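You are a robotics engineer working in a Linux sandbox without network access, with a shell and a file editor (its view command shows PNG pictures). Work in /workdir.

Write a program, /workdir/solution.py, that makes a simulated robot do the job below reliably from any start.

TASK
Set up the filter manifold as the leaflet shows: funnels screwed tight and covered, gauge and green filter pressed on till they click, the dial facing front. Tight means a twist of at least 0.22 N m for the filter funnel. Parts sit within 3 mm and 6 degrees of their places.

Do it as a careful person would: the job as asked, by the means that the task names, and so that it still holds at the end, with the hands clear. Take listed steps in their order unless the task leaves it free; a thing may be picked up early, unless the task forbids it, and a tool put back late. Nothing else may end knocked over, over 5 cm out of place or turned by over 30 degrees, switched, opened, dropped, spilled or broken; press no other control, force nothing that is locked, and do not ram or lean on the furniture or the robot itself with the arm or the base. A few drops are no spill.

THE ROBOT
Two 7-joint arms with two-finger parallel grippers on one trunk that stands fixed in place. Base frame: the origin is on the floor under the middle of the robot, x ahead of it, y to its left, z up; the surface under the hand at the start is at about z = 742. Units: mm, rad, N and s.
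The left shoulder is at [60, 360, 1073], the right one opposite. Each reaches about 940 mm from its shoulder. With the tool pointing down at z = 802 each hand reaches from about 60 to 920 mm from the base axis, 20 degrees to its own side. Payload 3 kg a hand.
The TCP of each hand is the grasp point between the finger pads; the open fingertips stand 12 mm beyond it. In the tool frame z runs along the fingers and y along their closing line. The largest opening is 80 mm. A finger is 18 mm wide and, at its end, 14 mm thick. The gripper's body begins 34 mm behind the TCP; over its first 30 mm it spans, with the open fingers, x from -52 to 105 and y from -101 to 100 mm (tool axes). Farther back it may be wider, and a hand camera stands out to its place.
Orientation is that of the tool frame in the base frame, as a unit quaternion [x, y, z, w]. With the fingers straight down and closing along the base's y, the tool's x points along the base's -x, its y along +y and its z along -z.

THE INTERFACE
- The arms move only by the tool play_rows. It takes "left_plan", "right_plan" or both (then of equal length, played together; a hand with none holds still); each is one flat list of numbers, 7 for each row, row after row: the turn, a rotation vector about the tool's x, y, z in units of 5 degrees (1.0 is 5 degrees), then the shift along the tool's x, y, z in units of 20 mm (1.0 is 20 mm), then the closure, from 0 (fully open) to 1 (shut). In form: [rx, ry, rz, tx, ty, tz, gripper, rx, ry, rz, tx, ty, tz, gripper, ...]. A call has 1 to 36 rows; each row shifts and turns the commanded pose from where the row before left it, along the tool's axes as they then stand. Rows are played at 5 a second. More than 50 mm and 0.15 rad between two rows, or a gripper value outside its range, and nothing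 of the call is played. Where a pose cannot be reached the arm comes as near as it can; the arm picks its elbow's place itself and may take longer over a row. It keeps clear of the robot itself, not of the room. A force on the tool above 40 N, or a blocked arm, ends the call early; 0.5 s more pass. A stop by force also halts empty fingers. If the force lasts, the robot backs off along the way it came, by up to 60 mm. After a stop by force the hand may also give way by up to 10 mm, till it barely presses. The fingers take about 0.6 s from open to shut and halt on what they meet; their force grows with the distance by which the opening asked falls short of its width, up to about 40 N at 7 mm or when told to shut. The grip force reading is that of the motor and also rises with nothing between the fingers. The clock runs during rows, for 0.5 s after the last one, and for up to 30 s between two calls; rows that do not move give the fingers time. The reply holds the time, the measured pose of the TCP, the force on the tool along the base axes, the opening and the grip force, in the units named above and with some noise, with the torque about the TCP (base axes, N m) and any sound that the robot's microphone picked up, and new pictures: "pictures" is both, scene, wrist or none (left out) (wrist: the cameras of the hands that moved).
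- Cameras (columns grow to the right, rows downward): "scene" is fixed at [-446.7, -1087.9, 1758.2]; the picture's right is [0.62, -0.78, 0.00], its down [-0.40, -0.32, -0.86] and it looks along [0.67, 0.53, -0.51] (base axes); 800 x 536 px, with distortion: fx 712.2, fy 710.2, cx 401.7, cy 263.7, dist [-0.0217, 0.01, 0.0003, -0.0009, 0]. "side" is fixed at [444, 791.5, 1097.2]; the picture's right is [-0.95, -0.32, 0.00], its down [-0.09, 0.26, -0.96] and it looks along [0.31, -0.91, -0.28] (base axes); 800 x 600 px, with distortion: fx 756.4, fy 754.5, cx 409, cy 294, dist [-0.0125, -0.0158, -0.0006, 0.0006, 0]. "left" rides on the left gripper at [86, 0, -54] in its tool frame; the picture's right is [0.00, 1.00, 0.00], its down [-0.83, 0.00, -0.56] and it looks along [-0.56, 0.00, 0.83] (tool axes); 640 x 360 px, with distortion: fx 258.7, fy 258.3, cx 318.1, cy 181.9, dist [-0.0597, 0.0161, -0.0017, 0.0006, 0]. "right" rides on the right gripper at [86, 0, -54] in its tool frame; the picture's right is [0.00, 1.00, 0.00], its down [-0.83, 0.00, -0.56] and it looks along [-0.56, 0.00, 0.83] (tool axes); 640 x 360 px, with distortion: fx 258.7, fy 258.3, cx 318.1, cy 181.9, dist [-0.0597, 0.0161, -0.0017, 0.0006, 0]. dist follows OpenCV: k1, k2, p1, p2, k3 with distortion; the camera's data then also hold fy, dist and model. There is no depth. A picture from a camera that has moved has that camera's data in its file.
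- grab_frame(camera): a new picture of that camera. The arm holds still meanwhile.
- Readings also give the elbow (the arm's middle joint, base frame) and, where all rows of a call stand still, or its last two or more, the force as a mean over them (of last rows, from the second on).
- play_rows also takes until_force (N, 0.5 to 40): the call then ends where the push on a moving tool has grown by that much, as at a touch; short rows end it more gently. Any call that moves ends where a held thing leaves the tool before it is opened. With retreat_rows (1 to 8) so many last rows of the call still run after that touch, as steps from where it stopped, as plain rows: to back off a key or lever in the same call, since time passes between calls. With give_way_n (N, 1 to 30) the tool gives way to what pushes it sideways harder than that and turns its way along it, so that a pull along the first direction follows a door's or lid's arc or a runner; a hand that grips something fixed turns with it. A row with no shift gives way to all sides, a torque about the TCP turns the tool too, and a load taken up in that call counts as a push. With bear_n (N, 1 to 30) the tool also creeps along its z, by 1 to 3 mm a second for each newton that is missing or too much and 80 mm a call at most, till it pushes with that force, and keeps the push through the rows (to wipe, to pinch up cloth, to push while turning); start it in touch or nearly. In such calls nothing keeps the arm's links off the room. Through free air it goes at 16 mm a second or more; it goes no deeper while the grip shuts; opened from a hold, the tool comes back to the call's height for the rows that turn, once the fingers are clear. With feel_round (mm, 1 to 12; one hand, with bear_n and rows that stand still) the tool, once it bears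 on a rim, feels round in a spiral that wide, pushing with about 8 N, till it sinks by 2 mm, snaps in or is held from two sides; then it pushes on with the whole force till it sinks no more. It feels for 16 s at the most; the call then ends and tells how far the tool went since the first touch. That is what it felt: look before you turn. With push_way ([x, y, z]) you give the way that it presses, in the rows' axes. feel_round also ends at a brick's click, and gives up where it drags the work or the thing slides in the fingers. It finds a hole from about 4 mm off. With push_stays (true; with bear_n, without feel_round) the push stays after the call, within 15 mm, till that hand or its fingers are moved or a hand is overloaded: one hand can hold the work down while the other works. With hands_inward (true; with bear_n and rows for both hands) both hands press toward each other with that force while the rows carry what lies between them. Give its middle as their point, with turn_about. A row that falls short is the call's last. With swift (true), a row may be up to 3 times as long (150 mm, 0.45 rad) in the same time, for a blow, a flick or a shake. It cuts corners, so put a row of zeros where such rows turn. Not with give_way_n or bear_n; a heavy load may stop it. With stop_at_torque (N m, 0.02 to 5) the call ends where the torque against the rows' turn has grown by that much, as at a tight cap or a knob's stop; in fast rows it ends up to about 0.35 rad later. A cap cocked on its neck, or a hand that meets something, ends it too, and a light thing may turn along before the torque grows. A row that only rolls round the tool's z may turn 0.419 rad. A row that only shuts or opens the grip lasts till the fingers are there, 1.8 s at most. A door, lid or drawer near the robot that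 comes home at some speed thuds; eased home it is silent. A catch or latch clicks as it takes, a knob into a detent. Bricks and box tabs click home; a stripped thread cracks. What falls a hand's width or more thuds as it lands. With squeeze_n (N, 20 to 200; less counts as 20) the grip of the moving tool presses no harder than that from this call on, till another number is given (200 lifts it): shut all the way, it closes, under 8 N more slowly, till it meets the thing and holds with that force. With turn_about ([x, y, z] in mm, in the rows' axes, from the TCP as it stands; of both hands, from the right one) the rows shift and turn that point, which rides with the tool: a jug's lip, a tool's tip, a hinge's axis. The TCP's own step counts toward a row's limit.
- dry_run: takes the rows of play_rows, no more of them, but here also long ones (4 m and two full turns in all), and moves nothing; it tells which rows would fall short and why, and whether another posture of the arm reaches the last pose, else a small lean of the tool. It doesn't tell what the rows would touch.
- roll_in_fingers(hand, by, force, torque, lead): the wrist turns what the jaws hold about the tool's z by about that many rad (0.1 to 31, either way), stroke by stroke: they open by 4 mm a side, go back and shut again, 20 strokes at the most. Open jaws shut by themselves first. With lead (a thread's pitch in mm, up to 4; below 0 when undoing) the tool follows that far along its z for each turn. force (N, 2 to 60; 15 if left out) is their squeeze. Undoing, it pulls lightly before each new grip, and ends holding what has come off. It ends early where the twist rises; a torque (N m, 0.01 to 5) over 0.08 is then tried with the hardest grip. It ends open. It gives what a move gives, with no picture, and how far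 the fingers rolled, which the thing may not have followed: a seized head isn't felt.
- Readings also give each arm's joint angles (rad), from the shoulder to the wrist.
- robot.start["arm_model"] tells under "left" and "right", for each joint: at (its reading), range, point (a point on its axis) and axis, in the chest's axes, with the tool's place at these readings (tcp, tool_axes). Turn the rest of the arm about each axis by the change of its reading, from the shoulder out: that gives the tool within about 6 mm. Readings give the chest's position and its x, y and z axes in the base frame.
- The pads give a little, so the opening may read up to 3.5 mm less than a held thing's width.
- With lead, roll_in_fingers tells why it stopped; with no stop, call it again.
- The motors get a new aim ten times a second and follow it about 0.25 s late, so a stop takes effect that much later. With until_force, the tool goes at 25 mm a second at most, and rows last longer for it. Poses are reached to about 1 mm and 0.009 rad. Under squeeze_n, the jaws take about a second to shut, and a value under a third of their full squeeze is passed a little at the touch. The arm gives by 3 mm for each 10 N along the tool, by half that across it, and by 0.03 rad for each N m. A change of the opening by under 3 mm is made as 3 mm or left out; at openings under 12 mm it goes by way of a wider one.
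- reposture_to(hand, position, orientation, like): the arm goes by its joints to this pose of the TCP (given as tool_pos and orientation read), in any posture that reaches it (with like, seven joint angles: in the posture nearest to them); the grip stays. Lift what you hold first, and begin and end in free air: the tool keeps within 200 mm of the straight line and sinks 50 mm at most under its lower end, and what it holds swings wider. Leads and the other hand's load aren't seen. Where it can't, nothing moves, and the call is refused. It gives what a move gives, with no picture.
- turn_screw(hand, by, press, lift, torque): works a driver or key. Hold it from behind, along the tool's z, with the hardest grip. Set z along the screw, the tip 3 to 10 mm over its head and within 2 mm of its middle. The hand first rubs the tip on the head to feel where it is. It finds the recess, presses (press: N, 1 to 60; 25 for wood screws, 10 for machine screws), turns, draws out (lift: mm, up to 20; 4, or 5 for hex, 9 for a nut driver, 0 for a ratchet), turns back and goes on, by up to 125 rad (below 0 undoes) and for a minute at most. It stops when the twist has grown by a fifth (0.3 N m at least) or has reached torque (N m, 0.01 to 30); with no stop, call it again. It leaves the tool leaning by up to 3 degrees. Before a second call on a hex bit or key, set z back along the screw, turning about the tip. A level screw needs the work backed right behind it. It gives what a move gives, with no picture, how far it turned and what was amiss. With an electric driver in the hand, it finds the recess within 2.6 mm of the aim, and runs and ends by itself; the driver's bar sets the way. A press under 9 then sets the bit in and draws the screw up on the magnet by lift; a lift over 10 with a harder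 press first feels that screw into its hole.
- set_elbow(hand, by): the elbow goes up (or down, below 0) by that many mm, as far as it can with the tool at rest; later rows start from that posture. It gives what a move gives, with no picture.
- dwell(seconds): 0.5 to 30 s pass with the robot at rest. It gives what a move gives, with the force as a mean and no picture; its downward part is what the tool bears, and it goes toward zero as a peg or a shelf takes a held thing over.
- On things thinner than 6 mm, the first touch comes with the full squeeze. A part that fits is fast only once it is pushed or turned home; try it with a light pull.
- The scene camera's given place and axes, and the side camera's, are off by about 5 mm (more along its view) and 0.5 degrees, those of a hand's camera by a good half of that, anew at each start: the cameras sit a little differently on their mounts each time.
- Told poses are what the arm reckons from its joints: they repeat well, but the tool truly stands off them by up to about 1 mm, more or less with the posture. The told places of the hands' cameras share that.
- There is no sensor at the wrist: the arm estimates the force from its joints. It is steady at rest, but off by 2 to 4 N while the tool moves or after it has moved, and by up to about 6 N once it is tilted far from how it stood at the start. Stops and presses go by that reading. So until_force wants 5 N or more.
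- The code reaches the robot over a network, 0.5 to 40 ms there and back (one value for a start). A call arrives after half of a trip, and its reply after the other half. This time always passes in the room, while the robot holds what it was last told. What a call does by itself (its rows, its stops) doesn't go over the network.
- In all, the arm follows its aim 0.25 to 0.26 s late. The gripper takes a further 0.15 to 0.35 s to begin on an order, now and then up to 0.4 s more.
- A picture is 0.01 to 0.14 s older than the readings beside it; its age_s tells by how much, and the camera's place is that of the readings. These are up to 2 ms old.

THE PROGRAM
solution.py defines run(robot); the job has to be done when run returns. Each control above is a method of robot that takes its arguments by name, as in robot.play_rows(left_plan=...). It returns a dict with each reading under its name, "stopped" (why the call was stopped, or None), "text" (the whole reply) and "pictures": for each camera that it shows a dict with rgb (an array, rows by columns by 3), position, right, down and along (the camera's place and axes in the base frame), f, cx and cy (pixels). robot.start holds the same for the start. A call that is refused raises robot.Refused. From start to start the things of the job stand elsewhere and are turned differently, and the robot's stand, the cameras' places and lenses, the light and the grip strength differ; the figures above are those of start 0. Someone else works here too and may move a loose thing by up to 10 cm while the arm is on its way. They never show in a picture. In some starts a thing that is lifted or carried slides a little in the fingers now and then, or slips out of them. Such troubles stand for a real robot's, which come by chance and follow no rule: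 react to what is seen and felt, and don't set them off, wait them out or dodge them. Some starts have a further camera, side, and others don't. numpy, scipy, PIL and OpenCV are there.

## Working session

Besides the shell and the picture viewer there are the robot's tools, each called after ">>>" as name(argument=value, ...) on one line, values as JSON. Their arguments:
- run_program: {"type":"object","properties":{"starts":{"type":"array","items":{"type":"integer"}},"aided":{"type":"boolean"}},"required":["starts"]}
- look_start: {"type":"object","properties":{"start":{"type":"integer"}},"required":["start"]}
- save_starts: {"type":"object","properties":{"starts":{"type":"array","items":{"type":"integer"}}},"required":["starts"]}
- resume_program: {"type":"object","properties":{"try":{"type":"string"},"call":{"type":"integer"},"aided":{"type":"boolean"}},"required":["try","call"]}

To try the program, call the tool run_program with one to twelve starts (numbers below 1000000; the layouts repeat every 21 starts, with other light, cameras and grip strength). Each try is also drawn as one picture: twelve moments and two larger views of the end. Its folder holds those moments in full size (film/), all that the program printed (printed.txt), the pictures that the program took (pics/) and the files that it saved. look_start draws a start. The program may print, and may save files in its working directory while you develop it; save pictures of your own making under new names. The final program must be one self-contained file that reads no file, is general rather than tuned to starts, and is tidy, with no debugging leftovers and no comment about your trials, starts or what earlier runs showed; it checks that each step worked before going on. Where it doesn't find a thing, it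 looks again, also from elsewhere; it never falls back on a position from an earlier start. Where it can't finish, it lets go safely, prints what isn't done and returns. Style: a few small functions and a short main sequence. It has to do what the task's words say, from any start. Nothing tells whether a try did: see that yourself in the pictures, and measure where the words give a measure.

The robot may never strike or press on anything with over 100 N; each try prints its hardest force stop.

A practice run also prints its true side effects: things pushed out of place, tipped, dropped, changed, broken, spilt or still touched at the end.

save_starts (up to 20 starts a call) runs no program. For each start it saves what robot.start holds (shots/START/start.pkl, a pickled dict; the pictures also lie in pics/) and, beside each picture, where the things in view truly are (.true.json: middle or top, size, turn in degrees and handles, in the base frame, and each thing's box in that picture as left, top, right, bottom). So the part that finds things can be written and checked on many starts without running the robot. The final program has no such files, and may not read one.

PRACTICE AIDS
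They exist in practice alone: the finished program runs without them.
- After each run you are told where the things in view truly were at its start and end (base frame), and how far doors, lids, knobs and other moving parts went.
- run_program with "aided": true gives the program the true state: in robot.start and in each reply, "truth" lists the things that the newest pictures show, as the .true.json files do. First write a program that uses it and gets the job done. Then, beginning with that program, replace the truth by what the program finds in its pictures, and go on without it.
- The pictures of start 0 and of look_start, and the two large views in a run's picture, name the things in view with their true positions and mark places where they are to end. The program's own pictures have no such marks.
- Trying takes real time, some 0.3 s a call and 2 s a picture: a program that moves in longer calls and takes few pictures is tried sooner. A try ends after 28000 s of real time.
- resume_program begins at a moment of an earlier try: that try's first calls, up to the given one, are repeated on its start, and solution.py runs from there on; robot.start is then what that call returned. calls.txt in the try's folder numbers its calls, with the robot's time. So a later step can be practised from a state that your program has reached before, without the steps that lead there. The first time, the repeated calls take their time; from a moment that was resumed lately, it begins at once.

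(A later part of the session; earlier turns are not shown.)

```bash
cd /workdir && cat src/b_models.py src/c_hands.py
```

```text
# ---------------------------------------------------------------- finding things

# How far (mm, rad) a fit may stray from its first guess.
LEVEL = np.diag([10, 10, 5, 0.004, 0.004, 0.3]) ** 2
FREE = np.diag([10, 10, 5, 0.2, 0.2, 0.3]) ** 2
NUDGED = np.diag([3, 3, 0.3, 0.001, 0.001, 0.01]) ** 2
HAND_SHADE = 38


def colouring(thing, views, others, shifts=np.zeros((1, 3))):
    """How well the worst of a thing's colours is met, at each shift; one that fills few pixels counts little."""
    met, whole = {'': np.ones(len(shifts))}, {'': 1}
    for view in views:
        points, colours, sizes = thing.faces(view.eye)
        sizes = sizes * view.shows(points, others) * (norm(points - view.tool_pos) > HAND_SHADE)
        for c in set(colours):
            met[c] = met.get(c, 4e-4) + view.looks(c, points[colours == c] + shifts[:, None]) @ sizes[colours == c]
            whole[c] = whole.get(c, 4e-4) + sizes[colours == c].sum()
    return np.min([met[c] / whole[c] for c in met], axis=0)


def fit(thing, views, others=(), slack=FREE, reaches=(4, 2.5, 1.5, 1)):
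    """The thing moved till its edges meet the pictures', and scored by edges and colours (1 is usual)."""
    moved, first = np.zeros(6), thing
    for reach in reaches:
        equations, due = [], 0
        for view in views:
            points, tangents = thing.edges(view.eye, 2.5)
            shown = view.shows(points, others)
            equations.append(view.equations(points[shown], tangents[shown], thing.middle, reach))
            due += max(shown.sum(), min(0.65 * len(shown), 130))
        step, met = robust_step(equations, reach, moved, slack)
        moved += step
        thing = first.moved(moved[:3], Rot.from_rotvec(moved[3:]))
    return replace(thing, score=met / due / thing.kind.clarity * colouring(thing, views, others)[0])


def slide(thing, views, shifts, others=None):
    """The thing at that one of the shifts which suits the pictures best, roughly scored."""
    scores = 0
    for view in views:
        points, tangents = thing.edges(view.eye, 5)
        weights = (view.normals(points, tangents)[1] @ [1, -1j]) ** 2
        if others is not None:
            weights *= view.shows(points, others)
        grooves = view.at(view.grooves, view.project(points + shifts[:, None]))
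        scores = scores + (grooves @ weights).real / (1 + abs(weights).sum())
    best = np.argsort(scores)[-12:]
    scores = scores[best] * colouring(thing, views, others or (), shifts[best])
    return replace(thing.moved(shifts[best[np.argmax(scores)]]), score=scores.max())


def attitudes(kind, fallen):
    if kind is MANIFOLD:
        return [turned(yaw) for yaw in span(16, 2)]
    return [turned(yaw, tilt, spin) for tilt in (0, *kind.rests * fallen)
            for spin in ([0] if kind is not GAUGE or not tilt else [0, 180] if tilt <= 90 else [90, -90])
            for yaw in (range(0, 360, 20) if tilt % 180 or kind is GAUGE else [0])]


def clash(a, b):
    """Whether two things would take up the same room."""
    if b.kind is MANIFOLD:
        return norm(b.cloud - a.middle - 4 * Z).min() < 10
    return norm(a.middle - b.middle) < 26


def guesses(model, view, level, fallen):
    """Rough poses, on this level, at which the picture may show such a thing."""
    kind, step = model.kind, max(1.5, (view.eye[2] - level) / 130)
    side = span(130 * step, step)
    spots = (view.eye * [1, 1, 0] + grid(side, side, [level])).reshape(len(side), -1, 3)
    middles = spots + Z * (25 if fallen else kind.middle)
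    colour, within = kind.cue
    near = cv2.dilate(np.uint8(view.looks(colour, middles) > 0.5), np.ones((2 * int(within / step) + 3,) * 2))
    spots = spots[(near > 0) & view.covers(middles)]
    tiles = np.rint(spots[:, :2] / (28 * step)) @ [1, 1000]
    tiles = [spots[tiles == tile] for tile in np.unique(tiles)]
    return [slide(replace(model, rot=rot).resting(tile.mean(0)), [view], tile - tile.mean(0))
            for rot in attitudes(kind, fallen) for tile in tiles]


def nearest(views, thing):
    """The pictures that show the thing best."""
    views = sorted(views, key=lambda view: norm(view.eye - thing.middle))
    return [view for view in views if view.covers(thing.middle)][:3] or views[:1]


def search(model, view, views, level, others=(), fallen=False):
    """Such things as one picture suggests, each fitted to all pictures that cover it; best first."""
    tried, found = [], []
    for guess in sorted(guesses(model, view, level, fallen), key=lambda thing: -thing.score)[:300]:
        if len(tried) == (20 if fallen else 8):
            break
        if sum(norm(guess.middle - t.middle) < 20 for t in tried) > 4 * fallen or any(clash(guess, o) for o in others):
            continue
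        tried.append(guess)
        seen_in = nearest(views, guess)
        depths = np.outer(span(21, 1.5), unit(view.eye - guess.middle))
        guess = slide(guess, seen_in, depths, others) if len(seen_in) > 1 else guess
        found.append(fit(guess, seen_in, others, FREE if fallen else LEVEL))
    return sorted(found, key=lambda thing: -thing.score)


def best(things):
    return max(things, key=lambda thing: thing.score)


def track(thing, view, others, slack, shifts, turns=(UPRIGHT,), margin=1.05):
    """The thing where it was, unless the picture favours one of the shifts and turns by the margin."""
    stray = best(slide(thing.moved(0, turn), [view], shifts, others) for turn in turns)
    stayed, strayed = [fit(guess, [view], others, slack, (2, 1.5, 1, 1)) for guess in (thing, stray)]
    return strayed if strayed.score > stayed.score * margin else stayed


def track_held(thing, view):
    """The same for a thing between the pads, which mostly slides down and turns about their closing line."""
    across = view.tool_rot.apply(Y)
    slack = np.diag([0.2, 0.2, 2, 0.01, 0.01, 0.01]) ** 2 + np.kron(np.diag([1, 0.02]) ** 2, np.outer(across, across))
    shifts = grid(span(1.5, 0.75), np.arange(-15, 2, 0.75)) @ [np.cross(across, Z), Z]
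    return track(thing, view, (), slack, shifts, Rot.from_rotvec(np.outer(span(20, 4), across), degrees=True), 1.3)


# ---------------------------------------------------------------- hands

class Setback(Exception):
    """A step did not work out; the message says what is amiss."""


# In tool axes: where the pads bear; points on a finger's tip and back; points on the body, camera and wrist.
PAD = 4 * Z
FINGER_BACK = np.array([*grid((-9, 0, 9), (0, 7), [12]), *[
    (x, np.interp(z, (-23, -5, 12), (26, 18, 14)), z) for x in (-10, 0, 10) for z in range(-24, 13, 4)]])
BODY = np.vstack([grid(span(22, 11), np.linspace(-101, 101, 21), [-34]), grid((-22, 22), span(100, 20), [-70]),
                  grid((-52, -40), span(18, 9), (-43, -81)), grid([96], span(13, 13), [-46]),
                  grid((45, 60, 75, 110), span(13, 13), [-63]),
                  *[turned(np.arange(0, 360, 20)).apply([60, 0, z]) for z in (-100, -150, -200, -250)]])


def fingers(opening):
    finger = FINGER_BACK + Y * opening / 2
    return np.r_[finger, finger * [1, -1, 1]] - PAD


def spread(points, rots):
    """The points as each of the rotations turns them."""
    return points @ np.swapaxes(rots.as_matrix(), -1, -2)


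def facing(heading, lean):
    """The tool's orientation with the fingers down, their tips leaning out toward the heading."""
    return turned(heading, 180 - lean)


def wrapped(degrees):
    return (degrees + 180) % 360 - 180


class Hand:
    """One arm; its position is that of the pads, and `load` is what it holds, in its own axes."""

    def __init__(self, robot, name, side):
        self.robot, self.name, self.side, self.reply = robot, name, side, robot.start
        self.shoulder = np.array([60, 360 * side, 1073])
        self.closure, self.load, self.clicked, self.camera = 0, None, False, None

    def read(self, what):
        return np.array(self.reply[f'{self.name}_{what}'], float)

    rot = property(lambda self: Rot.from_quat(self.read('orientation')))
    pos = property(lambda self: self.read('tool_pos') + self.rot.apply(PAD))
    held = property(lambda self: self.load.carried(self.pos, self.rot))

    def hold(self, thing):
        self.load = thing.carried(-self.rot.inv().apply(self.pos), self.rot.inv())

    def shot(self):
        return self.reply['pictures'][self.name], self.read('tool_pos'), self.rot, self.read('opening')

    def stretch(self, pos, rot):
        """How far the wrist is from the shoulder."""
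        along = rot.apply(Z)
        way = pos - 211 * along - self.shoulder
        return norm(way - 88 * unit(way - along * (way * along).sum(-1, keepdims=True)))

    def bearing(self, pos):
        return np.degrees(np.arctan2(pos[..., 1] - self.shoulder[1], pos[..., 0] - self.shoulder[0]))

    def twist(self, pos, rot):
        """How far the hand is turned about the vertical from the middle of the wrist's range."""
        x, y = rot.as_quat().T[:2]
        return wrapped(2 * np.degrees(np.arctan2(-x, y)) - self.bearing(pos) + 45 * self.side)

    def between(self, start, end, step, turn):
        """Poses from start to end, at most so many mm and degrees apart, turning within the wrist's range."""
        swing = self.twist(*end) + self.bearing(end[0]) - self.twist(*start) - self.bearing(start[0])
        rest = ((turned(swing) * start[1]).inv() * end[1]).as_rotvec()
        count = max(norm(end[0] - start[0]) / step, np.hypot(swing, 1.1 * np.degrees(norm(rest))) / turn)
        share = np.linspace(0, 1, int(count) + 2)
        return (start[0] + np.outer(share, end[0] - start[0]),
                turned(share * swing) * start[1] * Rot.from_rotvec(np.outer(share, rest)))

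    def play(self, rows, **options):
        self.reply = self.robot.play_rows(**{f'{self.name}_plan': np.ravel(rows).tolist()}, **options)
        self.clicked |= bool(re.search('heard.*(snap|click)', self.reply['text']))
        if self.load and (self.read('opening') < 3 or 'left the tool' in self.reply['text']):
            lost, self.load = self.load, None
            raise Setback(f'the {lost.kind.name} slipped out of the fingers')

    def move(self, *poses, step=35, turn=7, pictures='none', **options):
        """Moves through the poses, and tells whether something stopped it on the way."""
        path = [(self.pos, self.rot)]
        for pose in poses:
            points, rots = self.between(path[-1], pose, step, turn)
            path += [(points[i], rots[i]) for i in range(1, len(points))]
        rows = [np.r_[(a.inv() * b).as_rotvec(degrees=True) / 5, (a.inv().apply(q - b.apply(PAD) - p) + PAD) / 20,
                      self.closure] for (p, a), (q, b) in zip(path, path[1:] + path[-1:])]
        while rows:
            self.play(rows[:36], pictures='none' if rows[36:] else pictures, **options)
            rows = [] if self.reply['stopped'] else rows[36:]
        return bool(self.reply['stopped'])

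    def go(self, *poses, **options):
        """Moves through free air, and checks that the hand arrives."""
        pos, rot = poses[-1]
        if self.move(*poses, **options) or norm(self.pos - pos) > 6 or (self.rot * rot.inv()).magnitude() > 0.07:
            raise Setback(f'the {self.name} hand did not get to {pos.round()}')

    def look(self, *poses, **options):
        self.go(*poses, pictures='wrist', **options)
        return View(*self.shot(), *self.camera)

    def jaws(self, opening):
        self.closure = max(0, 1 - opening / 80)
        self.play([[0] * 6 + [self.closure]] * 2)

    def release(self, room=12):
        self.load = None
        self.jaws(self.read('opening') + room)
```

```bash
cd /workdir && cat src/d_bench.py
```

```text
# ---------------------------------------------------------------- the bench

STEPS = [(GAUGE, NIPPLES[0]), (FILTER, NIPPLES[1])] + [(k, y) for k in (SUPPORT, FUNNEL, COVER) for y in STATIONS]
SURE = 0.6
# In the manifold's axes: tops of its feet and levers, and the slope behind it where the leaflet leans.
FITTINGS = np.vstack([[(x, y, min(56, 72 - abs(x))) for x in span(62, 2) for y in (-123, -120, -117, 117, 120, 123)],
                      grid(np.arange(-32, -10, 2), np.add.outer(STATIONS, span(4, 2)).ravel(), [70]),
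                      [(95 + 0.6 * z, y, z) for y in span(220, 2) for z in range(0, 240, 3)]])
SOCKET = grid(span(10, 2), span(10, 2), [21])
# Heights that the hand's body keeps over the bare bench, over the trays, and everywhere else.
BARE, TRAY, CLUTTER = 5, 19, 62
# What it costs a plan to bring the hand within so many mm of something.
CROWDING = {0: 200, 2: 30, 4: 6, 6: 3, 14: 1}


def cells(points):
    """Row and column of each point in a map of the bench with cells of 2 mm."""
    index = np.clip(np.rint((points[..., :2] - [300, -900]) / 2), 0, [399, 799]).astype(np.int32)
    return index[..., 0], index[..., 1]


def around(points, margin):
    """Which cells of the map lie within the margin of the area that the points span."""
    outside = np.ones((400, 800), np.uint8)
    cv2.fillConvexPoly(outside, cv2.convexHull(np.stack(cells(np.array(points))[::-1], -1)), 0)
    return cv2.distanceTransform(outside, cv2.DIST_L2, 5) < margin / 2


class Bench:
    """What is known of the things on the bench."""

    def __init__(self):
        self.manifold = None
        self.loose = []         # parts that lie about
        self.laid_out = []      # the parts as they were first found
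        self.done = []          # steps that are done
        self.doubted = []       # finds that a close look did not bear out

    table = property(lambda self: self.manifold.pos[2] if self.manifold else 742)
    things = property(lambda self: [self.manifold, *self.loose])
    to_do = property(lambda self: [step for step in STEPS if step not in self.done])

    def seat(self, kind, y):
        return Thing(kind, self.manifold.at([0, y, kind.seat]), self.manifold.rot)

    def stock(self, kind):
        return [part for part in self.loose if part.kind is kind]

    def missing(self, kind):
        return len(self.stock(kind)) < sum(k is kind for k, _ in self.to_do)

    def note(self, done):
        self.done = done
        self.manifold = replace(self.manifold, extras=[
            lathe.placed(np.array([0, y, kind.seat])) for kind, y in done for lathe in kind.lathes])

    def find_manifold(self, views):
        found = fit(self.manifold, nearest(views, self.manifold), self.loose, LEVEL) if self.manifold else Thing(MANIFOLD)
        for view in sorted(views, key=lambda v: abs(v.eye[1] - np.mean([w.eye[1] for w in views]))):
            if found.score < 0.75:
                found = best([found, *search(found, view, views, self.table)])
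        if found.score > 0.5:
            self.manifold = found.settled()
        return found.score > 0.5

    def review(self, views):
        """Forgets the parts that are no longer where they were, mounted ones included."""
        loose = [fit(part, nearest(views, part), [t for t in self.things if t is not part]) for part in self.loose]
        self.loose = [part.settled() for part in loose if part.score > SURE]
        for kind, y in self.done:
            if kind is COVER or kind is SUPPORT and (FUNNEL, y) not in self.done:
                seat = self.seat(kind, y)
                found = fit(seat, nearest(views, seat), (), LEVEL)
                if found.score < 0.35 or norm(found.middle - seat.middle) > 6:
                    self.note([step for step in self.done if step != (kind, y)])

    def find(self, kind, fresh, views, height, fallen):
        """Adds the likeliest things of this kind in the fresh pictures, as long as some are missing."""
        found = [thing for view in fresh if self.missing(kind)
                 for thing in search(Thing(kind), view, views, self.table + height, self.things, fallen)]
        for thing in found:
            thing.score *= 0.8 ** sum(d.kind is kind and clash(thing, d) for d in self.doubted)
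        for thing in sorted(found, key=lambda thing: -thing.score):
            if (self.missing(kind) and thing.score > SURE and thing.bottom > self.table - 7
                    and not any(clash(thing, other) for other in self.things)):
                self.loose.append(thing.settled())

    def refind(self, part, view):
        """The loose part as a close picture shows it."""
        self.loose.remove(part)
        found = track(part, view, self.things, FREE, grid(span(12, 1.2), span(12, 1.2), span(3, 3)))
        if found.score < 0.5 or any(clash(found, other) for other in self.loose):
            self.doubted.append(part)
            raise Setback(f'the {part.kind.name} is not where it was')
        self.loose.append(found.settled())
        return self.loose[-1]

    def refind_manifold(self, view, held):
        found = track(self.manifold, view, [held, *self.loose], NUDGED, grid(span(8, 1), span(8, 1), [0]))
        if found.score < 0.35:
            raise Setback('the manifold is not where it was')
        self.manifold = found.settled()

    def relief(self, but):
        """For each margin, a map of the heights that the hand has to stay above."""
        places = np.array([thing.pos for thing in (self.manifold, *self.laid_out)])
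        floor = np.where(around(np.r_[places, places * Y], 105), BARE, CLUTTER)
        for side in (1, -1):
            tray = places[side * (places[:, 1] - places[0, 1]) > 0]
            floor = np.maximum(floor, TRAY * around(tray, 65)) if len(tray) else floor
        points = np.vstack([self.manifold.at(FITTINGS), *[thing.cloud for thing in self.things if thing is not but],
                            *[SOCKET + [*p.pos[:2], self.table] for p in self.laid_out if p.kind not in (FUNNEL, COVER)]])
        tops = np.zeros(floor.shape, np.float32)
        np.maximum.at(tops, cells(points), points[:, 2])
        return {margin: np.maximum(self.table + floor, margin + cv2.dilate(
            tops, cv2.getStructuringElement(cv2.MORPH_ELLIPSE, (margin + 1,) * 2))) for margin in CROWDING}


# ---------------------------------------------------------------- planning

@dataclass
class Plan:
    """How to take a part (`hold`: the tool's orientation in the part's axes) and how to put it down again,
    on its seat or, as a step on the way, at a spot on the bench."""
    cost: float
    hand: Hand
    part: Thing
    hold: Rot
    end: Rot
    spot: np.ndarray


def grasp(part, hold):
    """The hand's pose for holding a part, with the fingertips just clear of what it lies on."""
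    height, width = part.grip
    pos, rot = part.at(Z * height), part.rot * hold
    lowest = pos[2] + spread(fingers(width + 24), rot)[..., 2].min(-1)
    return pos + np.multiply.outer(np.maximum(part.bottom + 1 - lowest, 0), Z), rot


class Planner:
    """Chooses hand, grip and route for one part; `failed` holds poses that did not work out."""

    def __init__(self, bench, hands, failed, part):
        self.bench, self.hands, self.failed, self.part, self.relief = bench, hands, failed, part, bench.relief(part)

    def crowding(self, pos, rots, opening):
        tips = pos[..., None, :] + spread(fingers(min(opening, 80)), rots)
        tips[..., 2] = np.maximum(tips[..., 2], self.bench.table + TRAY + 1)
        points = np.concatenate([tips, pos[..., None, :] + spread(BODY - PAD, rots)], -2)
        where = cells(points)
        return sum(cost * (points[..., 2] < self.relief[margin][where]).any(-1) for margin, cost in CROWDING.items())

    def strain(self, hand, pos, rots):
        stretch, twist = hand.stretch(pos, rots), hand.twist(pos, rots)
        cost = 0.5 * np.maximum(stretch - 680, 0) + 20 * np.maximum(stretch - 702, 0)
        cost += 0.05 * abs(twist - 45 * hand.side + hand.bearing(pos) / 2) + 5 * np.maximum(abs(twist) - 145, 0)
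        for who, where, rot in self.failed:
            cost += 15 * (who is hand) * (norm(pos - where) < 30) * np.exp(-((rots * rot.inv()).magnitude() / 0.5) ** 2)
        return cost

    @cached_property
    def spot(self):
        """A bare place in front of the manifold that both hands reach."""
        spots = self.bench.manifold.at(grid((-185, -210, -160), span(120, 15), [0]))
        ground = self.relief[14][cells(spots[:, None] + grid(span(32, 8), span(48, 8), [0]))]
        wanted = np.clip(self.bench.manifold.pos + [-185, 30, 0], [0, -130, 0], [np.inf, 0, np.inf])
        return spots[np.argmin(norm(spots - wanted) + 200 * (ground - self.bench.table).mean(1))]

    def plans(self, part, seat, spot):
        """Each hand's best way to take the part to its seat or, given a spot, to stand it up there."""
        kind, (height, width) = part.kind, part.grip
        holds = grid(range(0, 360, 90 if kind is GAUGE else 5), range(-180, 180, 5))
        axes = (part.rot * facing(*holds.T)).as_matrix()
        holds = holds[(axes[:, 2, 2] < -0.55) & (abs(axes[:, 2, 1]) < abs(axes[:, 2, 1]).min() + 0.3)]
        pos, rots = grasp(part, facing(*holds.T))
        taking = self.crowding(pos, rots, width + 24) + 40 * abs(rots.apply(Y)[:, 2])
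        taking += 0.3 * (pos[:, 2] - part.at(Z * height)[2]) ** 2
        ends = grid(range(0, 360, 5), span(55, 5))
        end_pos, end_rots = (seat.pos if spot is None else spot) + Z * max(height, 20), seat.rot * facing(*ends.T)
        giving = self.crowding(end_pos, end_rots, width + 12) + 0.4 * abs(ends[:, 1] - kind.lean)
        askew = abs(holds[:, 1:] - ends[:, 1]) + 0.15 * (kind is GAUGE) * abs(wrapped(holds[:, :1] - ends[:, 0]))
        for hand in self.hands:
            costs = np.add.outer(taking + self.strain(hand, pos, rots), giving + self.strain(hand, end_pos, end_rots))
            costs += askew * (1000 if spot is None else 0.8)
            i, j = np.unravel_index(costs.argmin(), costs.shape)
            yield Plan(costs[i, j], hand, part, facing(*holds[i]), end_rots[j], spot)

    def choices(self, seat):
        """The workable next moves that bring the part nearer to the seat."""
        detour = 6 + min(plan.cost for plan in self.plans(seat.resting(self.spot), seat, None))
        return [replace(plan, cost=plan.cost + extra) for spot, extra in ((None, 0), (self.spot, detour))
                for plan in self.plans(self.part, seat, spot) if plan.cost < CROWDING[0]]

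    def stroke(self, hand, pos, rot):
        """The two ends of the longest free clockwise turn of the hand about the vertical, a quarter at most."""
        swings = span(150, 5)
        rots = turned(swings) * rot
        free = swings[self.crowding(pos, rots, 66) + self.strain(hand, pos, rots) < CROWDING[2]]
        run = max(np.split(free, np.flatnonzero(np.diff(free) > 5) + 1), key=len)
        if len(run) < 4:
            raise Setback('there is no room to turn the funnel')
        run = run[max(0, (len(run) - 19) // 2):][:19]
        return turned(run[-1]) * rot, turned(run[0]) * rot

    def route(self, hand, pos, rot):
        """Poses that lead up, over all that is in the way, and down to this pose."""
        points, rots = hand.between((hand.pos, hand.rot), (pos, rot), 8, 4)
        swept = spread(np.vstack([fingers(80), BODY - PAD, hand.load.cloud[::11] if hand.load else PAD]), rots)
        ground = np.maximum(self.relief[14], self.relief[0] + 14)[cells(points[:, None] + swept)]
        height = max(pos[2], hand.pos[2], (ground - swept[..., 2]).max() + 3)
        return (np.r_[hand.pos[:2], height], hand.rot), (np.r_[pos[:2], height], rot), (pos, rot)
```

```bash
cd /workdir && cat src/e_job.py; cat dev/wrap.py dev/build.sh dev/ed.py
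```

```text
# ---------------------------------------------------------------- the job

THREAD_PITCH, THREAD_TURN, TIGHT = 3, 720, 0.55
PROBES = [0 * X, *turned(np.array([0, 180, 90, 270])).apply(2 * X), *turned(np.arange(0, 360, 60)).apply(3.8 * X)]


def insert(hand, seat, rot):
    """Lowers the held part onto its seat, feeling for the opening if it meets the rim."""
    home = seat.pos - rot.apply(hand.load.pos)
    for probe in PROBES:
        hand.go((home + probe + Z * (seat.kind.depth + 4), rot), step=6)
        for _ in range(2):
            hand.move((home + probe - 4 * Z, rot), step=1.5, until_force=6)
            if hand.pos[2] - home[2] < seat.kind.depth / 2 + 0.5:
                return
    raise Setback(f'the {seat.kind.name} does not go onto its seat')


def press(hand):
    """Pushes down in small steps, yielding sideways, till the part clicks; then takes the push off."""
    calm, aim = hand.read('ft_force'), hand.pos[2]
    while not hand.clicked and hand.read('ft_force')[2] < 33 and hand.pos[2] - aim < 36:
        hand.move((hand.pos + 0.2 * (hand.read('ft_force') - calm) * [1, 1, 0] - 3 * Z, hand.rot), step=1.6)
        aim = hand.pos[2] if hand.reply['stopped'] else aim - 3
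        if hand.reply['stopped']:
            break
    hand.move((hand.pos + Z * max(0, hand.pos[2] - aim - 1), hand.rot), step=5)
    if not hand.clicked:
        raise Setback(f'the {hand.load.kind.name} did not click')


def screw(hand, first, last):
    """Turns the funnel down stroke by stroke, till two fresh grips in a row meet the torque."""
    top, total, stops = hand.pos, 0, 0
    stroke = hand.twist(top, first) - hand.twist(top, last)

    def level(angle):
        return top - Z * THREAD_PITCH * min(angle, THREAD_TURN) / 360

    while True:
        stopped = hand.move((level(total + stroke) - 0.7 * Z, last), stop_at_torque=TIGHT,
                            turn=3 if total + stroke < THREAD_TURN - 60 else 1.5)
        total += hand.twist(top, first) - hand.twist(top, hand.rot)
        stops = stops + 1 if stopped else 0
        hand.release(8)
        if stops == 2 or total > 2 * THREAD_TURN:
            return stops == 2 and total > THREAD_TURN - 120
        hand.go((level(total), first))
        hand.jaws(0)


class Job:
    def __init__(self, robot):
        self.hands = Hand(robot, 'left', 1), Hand(robot, 'right', -1)
        self.bench, self.failed, self.trying = Bench(), [], []

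    def planner(self, part=None):
        return Planner(self.bench, self.hands, self.failed, part)

    def plan(self, parts, seat):
        plans = [plan for part in parts for plan in self.planner(part).choices(seat)]
        if not plans:
            raise Setback(f'no {seat.kind.name} can be taken')
        return min(plans, key=lambda plan: plan.cost)

    def overhead(self, hand, pos, rot):
        """Poses that lead to a place high above the bench."""
        return (np.r_[hand.pos[:2], max(hand.pos[2], self.bench.table + 230)], hand.rot), (pos, rot)

    def park(self, but=None):
        for hand in self.hands:
            pos = np.array([520, 430 * hand.side, self.bench.table + 300])
            if hand is not but and norm(hand.pos - pos) > 20:
                hand.move(*self.overhead(hand, pos, facing(0, 0)), step=40)

    def sweep(self, x):
        """Pictures from a row of places above the bench; the first ones also calibrate the cameras."""
        views = []
        for hand, places in zip(self.hands, ((20, 160, 300), (-540, -400, -260, -120))):
            self.park(but=hand)
            hand.jaws(80)
            shots = []
            for y in places:
                pos = np.array([x, y, self.bench.table + 231])
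                hand.move(*self.overhead(hand, pos, facing(0, -10)), step=40, pictures='wrist')
                shots.append(hand.shot())
            hand.camera = hand.camera or calibrate([View(*shot, np.zeros(6), None) for shot in shots])
            views += [View(*shot, *hand.camera) for shot in shots]
        return views

    def survey(self):
        """Finds the manifold and the parts, looking from elsewhere while some are missing."""
        bench, views = self.bench, []
        for x in (680, 740, 600):
            fresh = self.sweep(x)
            views += fresh
            if bench.find_manifold(fresh):
                bench.review(views)
                for kind in PARTS:
                    bench.find(kind, fresh, views, 3, fallen=bool(bench.laid_out))
                for kind in PARTS if bench.laid_out else ():
                    bench.find(kind, fresh, views, kind.seat + 6, fallen=True)
                bench.laid_out = bench.laid_out or list(bench.loose)
                if not any(map(bench.missing, PARTS)):
                    return

    def approach(self, seat):
        """Brings a hand over a part, looking from two heights, till the part is seen to lie still."""
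        parts = self.bench.stock(seat.kind)
        for _ in range(5):
            plan = self.plan(parts, seat)
            hand, part = plan.hand, plan.part
            self.park(but=hand)
            self.trying = [(hand, *grasp(part, plan.hold))]
            hand.closure = max(0, 1 - (part.grip[1] + 24) / 80)
            for rise in (75, 28):
                pos, rot = grasp(part, plan.hold)
                route = self.planner().route(hand, pos + Z * rise, rot) if part is plan.part else [(pos + Z * rise, rot)]
                part = self.bench.refind(part, hand.look(*route))
                if not part.matches(plan.part, 6, 15):
                    break
            else:
                return replace(plan, part=part)
            parts = [part]
        raise Setback(f'the {seat.kind.name} does not lie still')

    def pick(self, seat):
        plan = self.approach(seat)
        hand, part = plan.hand, plan.part
        pos, rot = grasp(part, plan.hold)
        hand.go((pos + 16 * Z, rot), (pos, rot), step=5, until_force=12)
        hand.jaws(0)
        hand.hold(part)
        hand.load = hand.load.moved(-Y * hand.load.at(Z * part.grip[0])[1])
        between = hand.load.cloud[(abs(hand.load.cloud[:, ::2]) < 9).all(1), 1]
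        if abs(hand.read('opening') - 2 * between.max(initial=0)) > 5:
            hand.release()
            raise Setback(f'the fingers did not close on the {part.kind.name} as they should')
        self.bench.loose.remove(part)
        hand.go((hand.pos + 22 * Z, hand.rot), step=6)
        self.trying = []
        return plan

    def check_load(self, hand, view):
        held = track_held(hand.held, view)
        if held.score < 0.25:
            raise Setback(f'the {held.kind.name} has shifted in the fingers')
        hand.hold(held)

    def set_down(self, hand, spot, rot):
        """Puts the held part on the bench."""
        def home():
            hanging = hand.load.carried(0, rot)
            return hanging.resting(spot).pos - hanging.pos

        hand.go(*self.planner().route(hand, home() + 20 * Z, rot), step=30)
        for _ in range(3):
            hand.move((home() - 8 * Z, rot), step=2, until_force=6)
            if hand.pos[2] < home()[2] + 3:
                break
        self.bench.loose.append(hand.held.settled(25).resting(spot))
        hand.release(20)
        hand.go((hand.pos + 60 * Z, rot), step=15)

    def install(self, hand, kind, y, rot):
        """Brings the held part to its seat and fastens it there."""
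        bench, planner = self.bench, self.planner()
        if kind is FUNNEL:
            rot, last = planner.stroke(hand, bench.seat(kind, y).pos - rot.apply(hand.load.pos), rot)

        def above(gap):
            return bench.seat(kind, y).pos - rot.apply(hand.load.pos) + Z * (kind.depth + gap), rot

        view = hand.look(*planner.route(hand, *above(38)), step=30)
        self.check_load(hand, view)
        bench.refind_manifold(view, hand.held)
        view = hand.look(above(14), step=8)
        self.check_load(hand, view)
        if kind is not FUNNEL:
            bench.refind_manifold(view, hand.held)
        seat = bench.seat(kind, y)
        self.trying, hand.clicked = [(hand, *above(0))], False
        insert(hand, seat, rot)
        if kind is FUNNEL:
            if not screw(hand, rot, last):
                raise Stuck('the funnel does not screw tight')
        else:
            if kind in (GAUGE, FILTER):
                press(hand)
            hand.release()
        if kind in (SUPPORT, COVER):
            found = fit(seat, [hand.look((hand.pos + 60 * Z, hand.rot), step=15)])
            if found.score < 0.4 or not found.matches(seat, 4, 6):
                raise Setback(f'the {kind.name} does not sit right')
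            bench.note(bench.done + [(kind, y)])
        else:
            bench.note(bench.done + [(kind, y)])
            hand.go((hand.pos + 70 * Z, hand.rot), step=15)
        self.trying = []

    def mount(self, kind, y):
        for _ in range(8):
            plan = self.pick(self.bench.seat(kind, y))
            if plan.spot is None:
                return self.install(plan.hand, kind, y, plan.end)
            self.set_down(plan.hand, plan.spot, plan.end)
        raise Setback(f'the {kind.name} will not stand up')

    def let_go(self):
        """Empties the hands, and keeps in mind which pose did not work out."""
        self.failed, self.trying = self.failed + self.trying, []
        for hand in self.hands:
            with suppress(Setback):
                if hand.load:
                    self.set_down(hand, self.planner().spot, hand.rot)
            with suppress(Setback):
                if hand.load:
                    hand.move((np.r_[hand.pos[:2], self.bench.table], hand.rot), step=4, until_force=7)
                    hand.release()


class Stuck(Exception):
    pass


def run(robot):
    job = Job(robot)
    for _ in range(16):
        try:
            job.survey()
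            steps = job.bench.to_do
            if not steps or not job.bench.stock(steps[0][0]):
                break
            for kind, y in steps:
                job.mount(kind, y)
        except (Setback, robot.Refused) as setback:
            print(f'Looking again: {setback}.')
            job.let_go()
        except Stuck as reason:
            print(reason)
            break
    job.park()
    for kind, y in job.bench.to_do:
        print(f'Not done: the {kind.name} at {y} mm from the middle of the manifold.')


# ---- development logging
import json, sys, time, traceback
cv2.setNumThreads(0)
np.set_printoptions(suppress=True, precision=1, linewidth=200)
_LOG, _N, _TRUTH, _F = [], [0], [[]], []
_NAMES = {GAUGE: ('vacuum gauge', 67), FILTER: ('pump guard filter', 48), SUPPORT: ('membrane support', 26), FUNNEL: ('filter funnel', 80), COVER: ('funnel cover', 29), MANIFOLD: ('filter manifold', 90)}
def _say(*a):
    if not _F: _F.append(open('trace.txt', 'w'))
    print(*a, file=_F[0], flush=True)
def _hl(r):
    h = np.degrees(np.arctan2(-r.apply(Y)[0], r.apply(Y)[1]))
    return '%d/%d/%d' % (round(h), round(np.degrees(np.arcsin((turned(-h) * r).apply(Z)[0]))), round(np.degrees(np.arcsin(r.apply(Y)[2]))))
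def _tell(t):
    n, h = _NAMES[t.kind]; c = t.at(Z * h / 2); T = [o for o in _TRUTH[0] if o['name'] == n]
    s = f"{t.kind.name.split()[1]} s {t.score:.2f} at {c} tilt {t.tilt:.0f}"
    if t.kind in (GAUGE, MANIFOLD): s += ' yaw %.1f' % np.degrees(np.arctan2(*t.rot.apply(X)[1::-1]))
    if T:
        o = min(T, key=lambda o: norm(c - o['centre'])); s += f" ERR {c - o['centre']} tilt {o['tilt']}" + (f" yaw {o['yaw'] + 90}" if t.kind in (GAUGE, MANIFOLD) else '')
    return s
def _wrap(owner, name, after):
    f = owner[name] if isinstance(owner, dict) else getattr(owner, name)
    def g(*a, **k):
        r = f(*a, **k); after(r, *a, **k); return r
    owner.__setitem__(name, g) if isinstance(owner, dict) else setattr(owner, name, g)
def _stack(): return [f.name for f in traceback.extract_stack() if f.name in ('park', 'sweep', 'approach', 'pick', 'set_down', 'install', 'insert', 'press', 'screw', 'let_go', 'release', 'jaws', 'review', 'refind', 'refind_manifold', 'check_load', 'confirm', 'hover', 'withdraw', 'shove')]
class _Robot:
    def __init__(s, robot): s.robot, s.start, s.Refused = robot, robot.start, robot.Refused
    def __getattr__(s, k): return getattr(s.robot, k)
    def play_rows(s, **k):
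        l = s.robot.play_rows(**k); _N[0] += 1; n = 'left' if 'left_plan' in k else 'right'; h = _JOB[0].hands[n == 'right']; tag = '.'.join(_stack()[-2:])
        extra = [x[:130] for x in l['text'].split('\n') if not x.startswith(('left_', 'right_', 'chest', 'clock', 'truth')) and 'joints allow' not in x]
        _say(_N[0], tag, n[0], 't', l['clock'], l[n + '_tool_pos'], _hl(Rot.from_quat(l[n + '_orientation'])), 'F', l[n + '_ft_force'], 'Tz', l[n + '_wrist_torque'][2], 'o', l[n + '_opening'], extra or '')
        if l.get('pictures'):
            _TRUTH[0] = l.get('truth', []) + (_TRUTH[0] if tag == 'sweep' and _LOG and _LOG[-1]['tag'] == 'sweep' else [])
            e = dict(n=_N[0], tag=tag, hand=n, pos=l[n + '_tool_pos'], quat=l[n + '_orientation'], opening=l[n + '_opening'], truth=l.get('truth', []), cam=list(map(float, l['pictures'][n]['position'])))
            if h.load: e['load'] = [h.load.kind.name, list(h.load.pos), list(h.load.rot.as_quat())]
            _LOG.append(e)
        return l
def _dump():
    for e in _LOG:
        c = _JOB[0].hands[e['hand'] == 'right'].camera
        if c: e['mount'], e['grey'] = [list(map(float, x)) for x in c]
    json.dump(_LOG, open('log.json', 'w'))
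_JOB = []
_wrap(Job, '__init__', lambda r, s, robot: _JOB.append(s))
_wrap(Job, 'survey', lambda r, s: [_say('## survey', _tell(t)) for t in s.bench.things if t] + [_say('## done', len(s.bench.done), 'cpu %.0f' % time.process_time())])
_wrap(Job, 'plan', lambda p, *a: _say('## plan', p.part.kind.name, p.hand.name, '%.0f' % p.cost, _hl(p.part.rot * p.hold), '>', _hl(p.end), p.spot))
_wrap(globals(), 'track', lambda r, t, *a, **k: _say('##', _stack()[-1], _tell(r), 'moved', r.middle - t.middle))
_wrap(globals(), 'fit', lambda r, t, *a, **k: sys._getframe(2).f_code.co_name in ('review', 'install', 'confirm') and _say('##', sys._getframe(2).f_code.co_name, _tell(r), 'moved', r.middle - t.middle))
Setback.__init__ = lambda s, m: (_say('## SETBACK', m), Exception.__init__(s, m))[1]
_run = run
def run(robot):
    try: _run(_Robot(robot))
    finally: _dump(); _say('## END cpu %.0f' % time.process_time())
#!/bin/sh
cd /workdir; cat src/[a-z]_*.py > solution.py; [ "$1" = clean ] || cat dev/wrap.py $1 >> solution.py; python3 -c "import solution" && wc -l solution.py; rm -rf __pycache__
def sub(p,*pairs):
    p='/workdir/'+p; s=open(p).read()
    for a,b in pairs:
        assert s.count(a)==1,(p,a,s.count(a)); s=s.replace(a,b)
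    open(p,'w').write(s)
```

View /workdir/start0/pics/000_side.png

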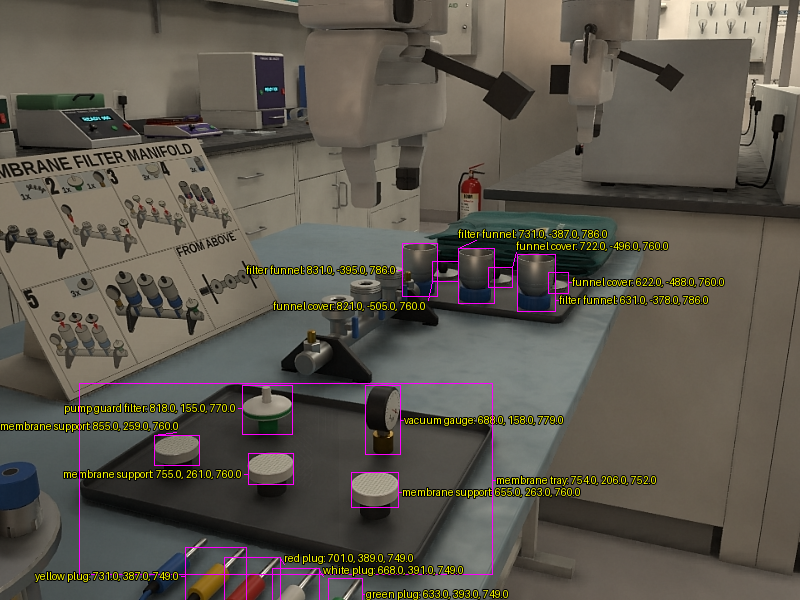

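```bash
cd /workdir && ls runs/017_start103 runs/017_start103/film && cat runs/017_start103/printed.txt | head -30; grep -n "SETBACK" runs/017_start*/trace.txt | cut -c1-170 | uniq -f2 | head -60; cat dev/show.py dev/stats.py dev/screws.py dev/tight.py
```

```text
runs/017_start103:
calls.txt
film
film.png
log.json
pics
printed.txt
solution.py
trace.txt

runs/017_start103/film:
00_0s.png
01_19s.png
02_71s.png
03_90s.png
04_116s.png
05_136s.png
06_205s.png
07_241s.png
08_300s.png
09_354s.png
10_441s.png
11_507s.png
Looking again: the green filter slipped out of the fingers.
Looking again: no green filter can be taken.
Looking again: no green filter can be taken.
Looking again: no green filter can be taken.
Looking again: no green filter can be taken.
Looking again: no green filter can be taken.
Looking again: no green filter can be taken.
Looking again: no green filter can be taken.
Looking again: no green filter can be taken.
Looking again: no green filter can be taken.
Looking again: no green filter can be taken.
Looking again: no green filter can be taken.
Looking again: no green filter can be taken.
Looking again: no green filter can be taken.
Looking again: no green filter can be taken.
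Looking again: no green filter can be taken.
Not done: the green filter at -152 mm from the middle of the manifold.
Not done: the membrane support at 81.5 mm from the middle of the manifold.
Not done: the membrane support at 0 mm from the middle of the manifold.
Not done: the membrane support at -81.5 mm from the middle of the manifold.
Not done: the filter funnel at 81.5 mm from the middle of the manifold.
Not done: the filter funnel at 0 mm from the middle of the manifold.
Not done: the filter funnel at -81.5 mm from the middle of the manifold.
Not done: the funnel cover at 81.5 mm from the middle of the manifold.
Not done: the funnel cover at 0 mm from the middle of the manifold.
Not done: the funnel cover at -81.5 mm from the middle of the manifold.
runs/017_start100/trace.txt:181:## SETBACK the filter funnel slipped out of the fingers
runs/017_start101/trace.txt:227:## SETBACK the right hand did not get to [807.  -2. 897.]
runs/017_start102/trace.txt:378:## SETBACK the funnel cover slipped out of the fingers
runs/017_start103/trace.txt:73:## SETBACK the green filter slipped out of the fingers
runs/017_start103/trace.txt:106:## SETBACK no green filter can be taken
runs/017_start104/trace.txt:376:## SETBACK the filter funnel does not go onto its seat
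runs/017_start106/trace.txt:251:## SETBACK the manifold is not where it was
runs/017_start106/trace.txt:311:## SETBACK the right hand did not get to [ 613. -124.  828.]
runs/017_start106/trace.txt:364:## SETBACK the manifold is not where it was
runs/017_start106/trace.txt:366:## SETBACK the right hand did not get to [ 613. -124.  827.]
runs/017_start108/trace.txt:129:## SETBACK the membrane support slipped out of the fingers
runs/017_start108/trace.txt:271:## SETBACK the filter funnel is not where it was
runs/017_start110/trace.txt:172:## SETBACK the membrane support is not where it was
runs/017_start111/trace.txt:383:## SETBACK the funnel cover slipped out of the fingers
exec(open('/workdir/dev/vis.py').read())
ims=[]
for a in sys.argv[1:]:
    r,ns=a.split(':'); E=entries(glob.glob('/workdir/runs/'+r.replace('_','_start'))[0])
    for n in ns.split(','):
        e=[e for e in E if e['n']==int(n)][0]; ims.append(label(np.ascontiguousarray((255*(pic(e)['rgb'][::-1,::-1]/255)**.8).astype(np.uint8)),f"{r} {n} {e['tag']}"))
tile(ims,3 if len(ims)>4 or len(ims)==3 else 2)
import re,sys,glob,numpy as np
np.set_printoptions(suppress=True,precision=2,linewidth=200)
S={}
for f in sum([glob.glob(f'/workdir/runs/{a}*/trace.txt') for a in sys.argv[1:]],[]):
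    tag='';k=0
    for l in open(f):
        if not l.startswith('##'):
            t=l.split()[1]; k=k+1 if t==tag else 0; tag=t
        m=re.match(r'## (\w+) (\w+) s (\S+) at .* tilt (\d+).* ERR \[(.*?)\] tilt (\d+)',l)
        if m: S.setdefault((m[1],m[2],k%2 if m[1] not in('survey','review') else 0),[]).append([float(m[3]),*map(float,m[5].split()),int(m[4])-int(m[6])])
for k in sorted(S):
    a=np.array(S[k]); g=a[np.abs(a[:,1:4]).max(1)<20]
    if len(g): print(*k,len(a),len(a)-len(g) or '','s',np.percentile(g[:,0],[0,20,50]),'mean',g[:,1:].mean(0).round(1),'max',abs(g[:,1:]).max(0).round(1))
import re,sys,glob,numpy as np
for f in sorted(sum([glob.glob(f'/workdir/runs/{a}*/trace.txt') for a in sys.argv[1:]],[])):
    tot=None;h0=0;out=''
    for l in open(f):
        m=re.match(r'(\d+) (\S+) \w t \S+ (\[.*?\]) (-?\d+)/\S+ F (\[.*?\]) Tz (\S+) o (\S+)(.*)',l)
        if m:
            h=int(m[4])
            if m[2]=='install.screw' and float(m[7])<62:
                if tot is None: tot=0; out=f[14:26]+' '+m[1]+':'
                tot+=h0-h
                if tot>600 or 'stopped' in m[8]: out+=f" {tot}({h0}>{h},{m[6]},{m[7]}){'S' if 'stopped' in m[8] else ''}"
            h0=h
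        m=re.search(r'manifold s .* ERR .* yaw (\S+)',l)
        if m:
            if tot is not None: print(out,'yaw',yaw,'>',m[1]); tot=None
            yaw=m[1]
import json,sys,glob,numpy as np
for r in sorted(sum([glob.glob(f'/workdir/runs/{a}*') for a in sys.argv[1:]],[])):
    L=json.load(open(r+'/log.json')); starts={}; my=None; ends={}
    for e in L:
        m=[t for t in e['truth'] if t['name']=='filter manifold']
        if not m: continue
        m=m[0]
        for t in e['truth']:
            if t['name']=='filter funnel' and abs(t['centre'][0]-m['centre'][0])<25 and abs(t['centre'][1]-m['centre'][1])<95:
                k=round((t['centre'][1]-m['centre'][1])/81.5); h=t['foot_top_z'][0]-m['foot_top_z'][0]
                if h>95: starts[k]=t['yaw']-m['yaw']
                elif h>75: ends.setdefault(k,[]).append(t['yaw']-m['yaw'])
    print(r[14:],[round(float((starts[k]-np.mean(ends[k])+180)%360-180),1) for k in starts if k in ends],end='; ')
```

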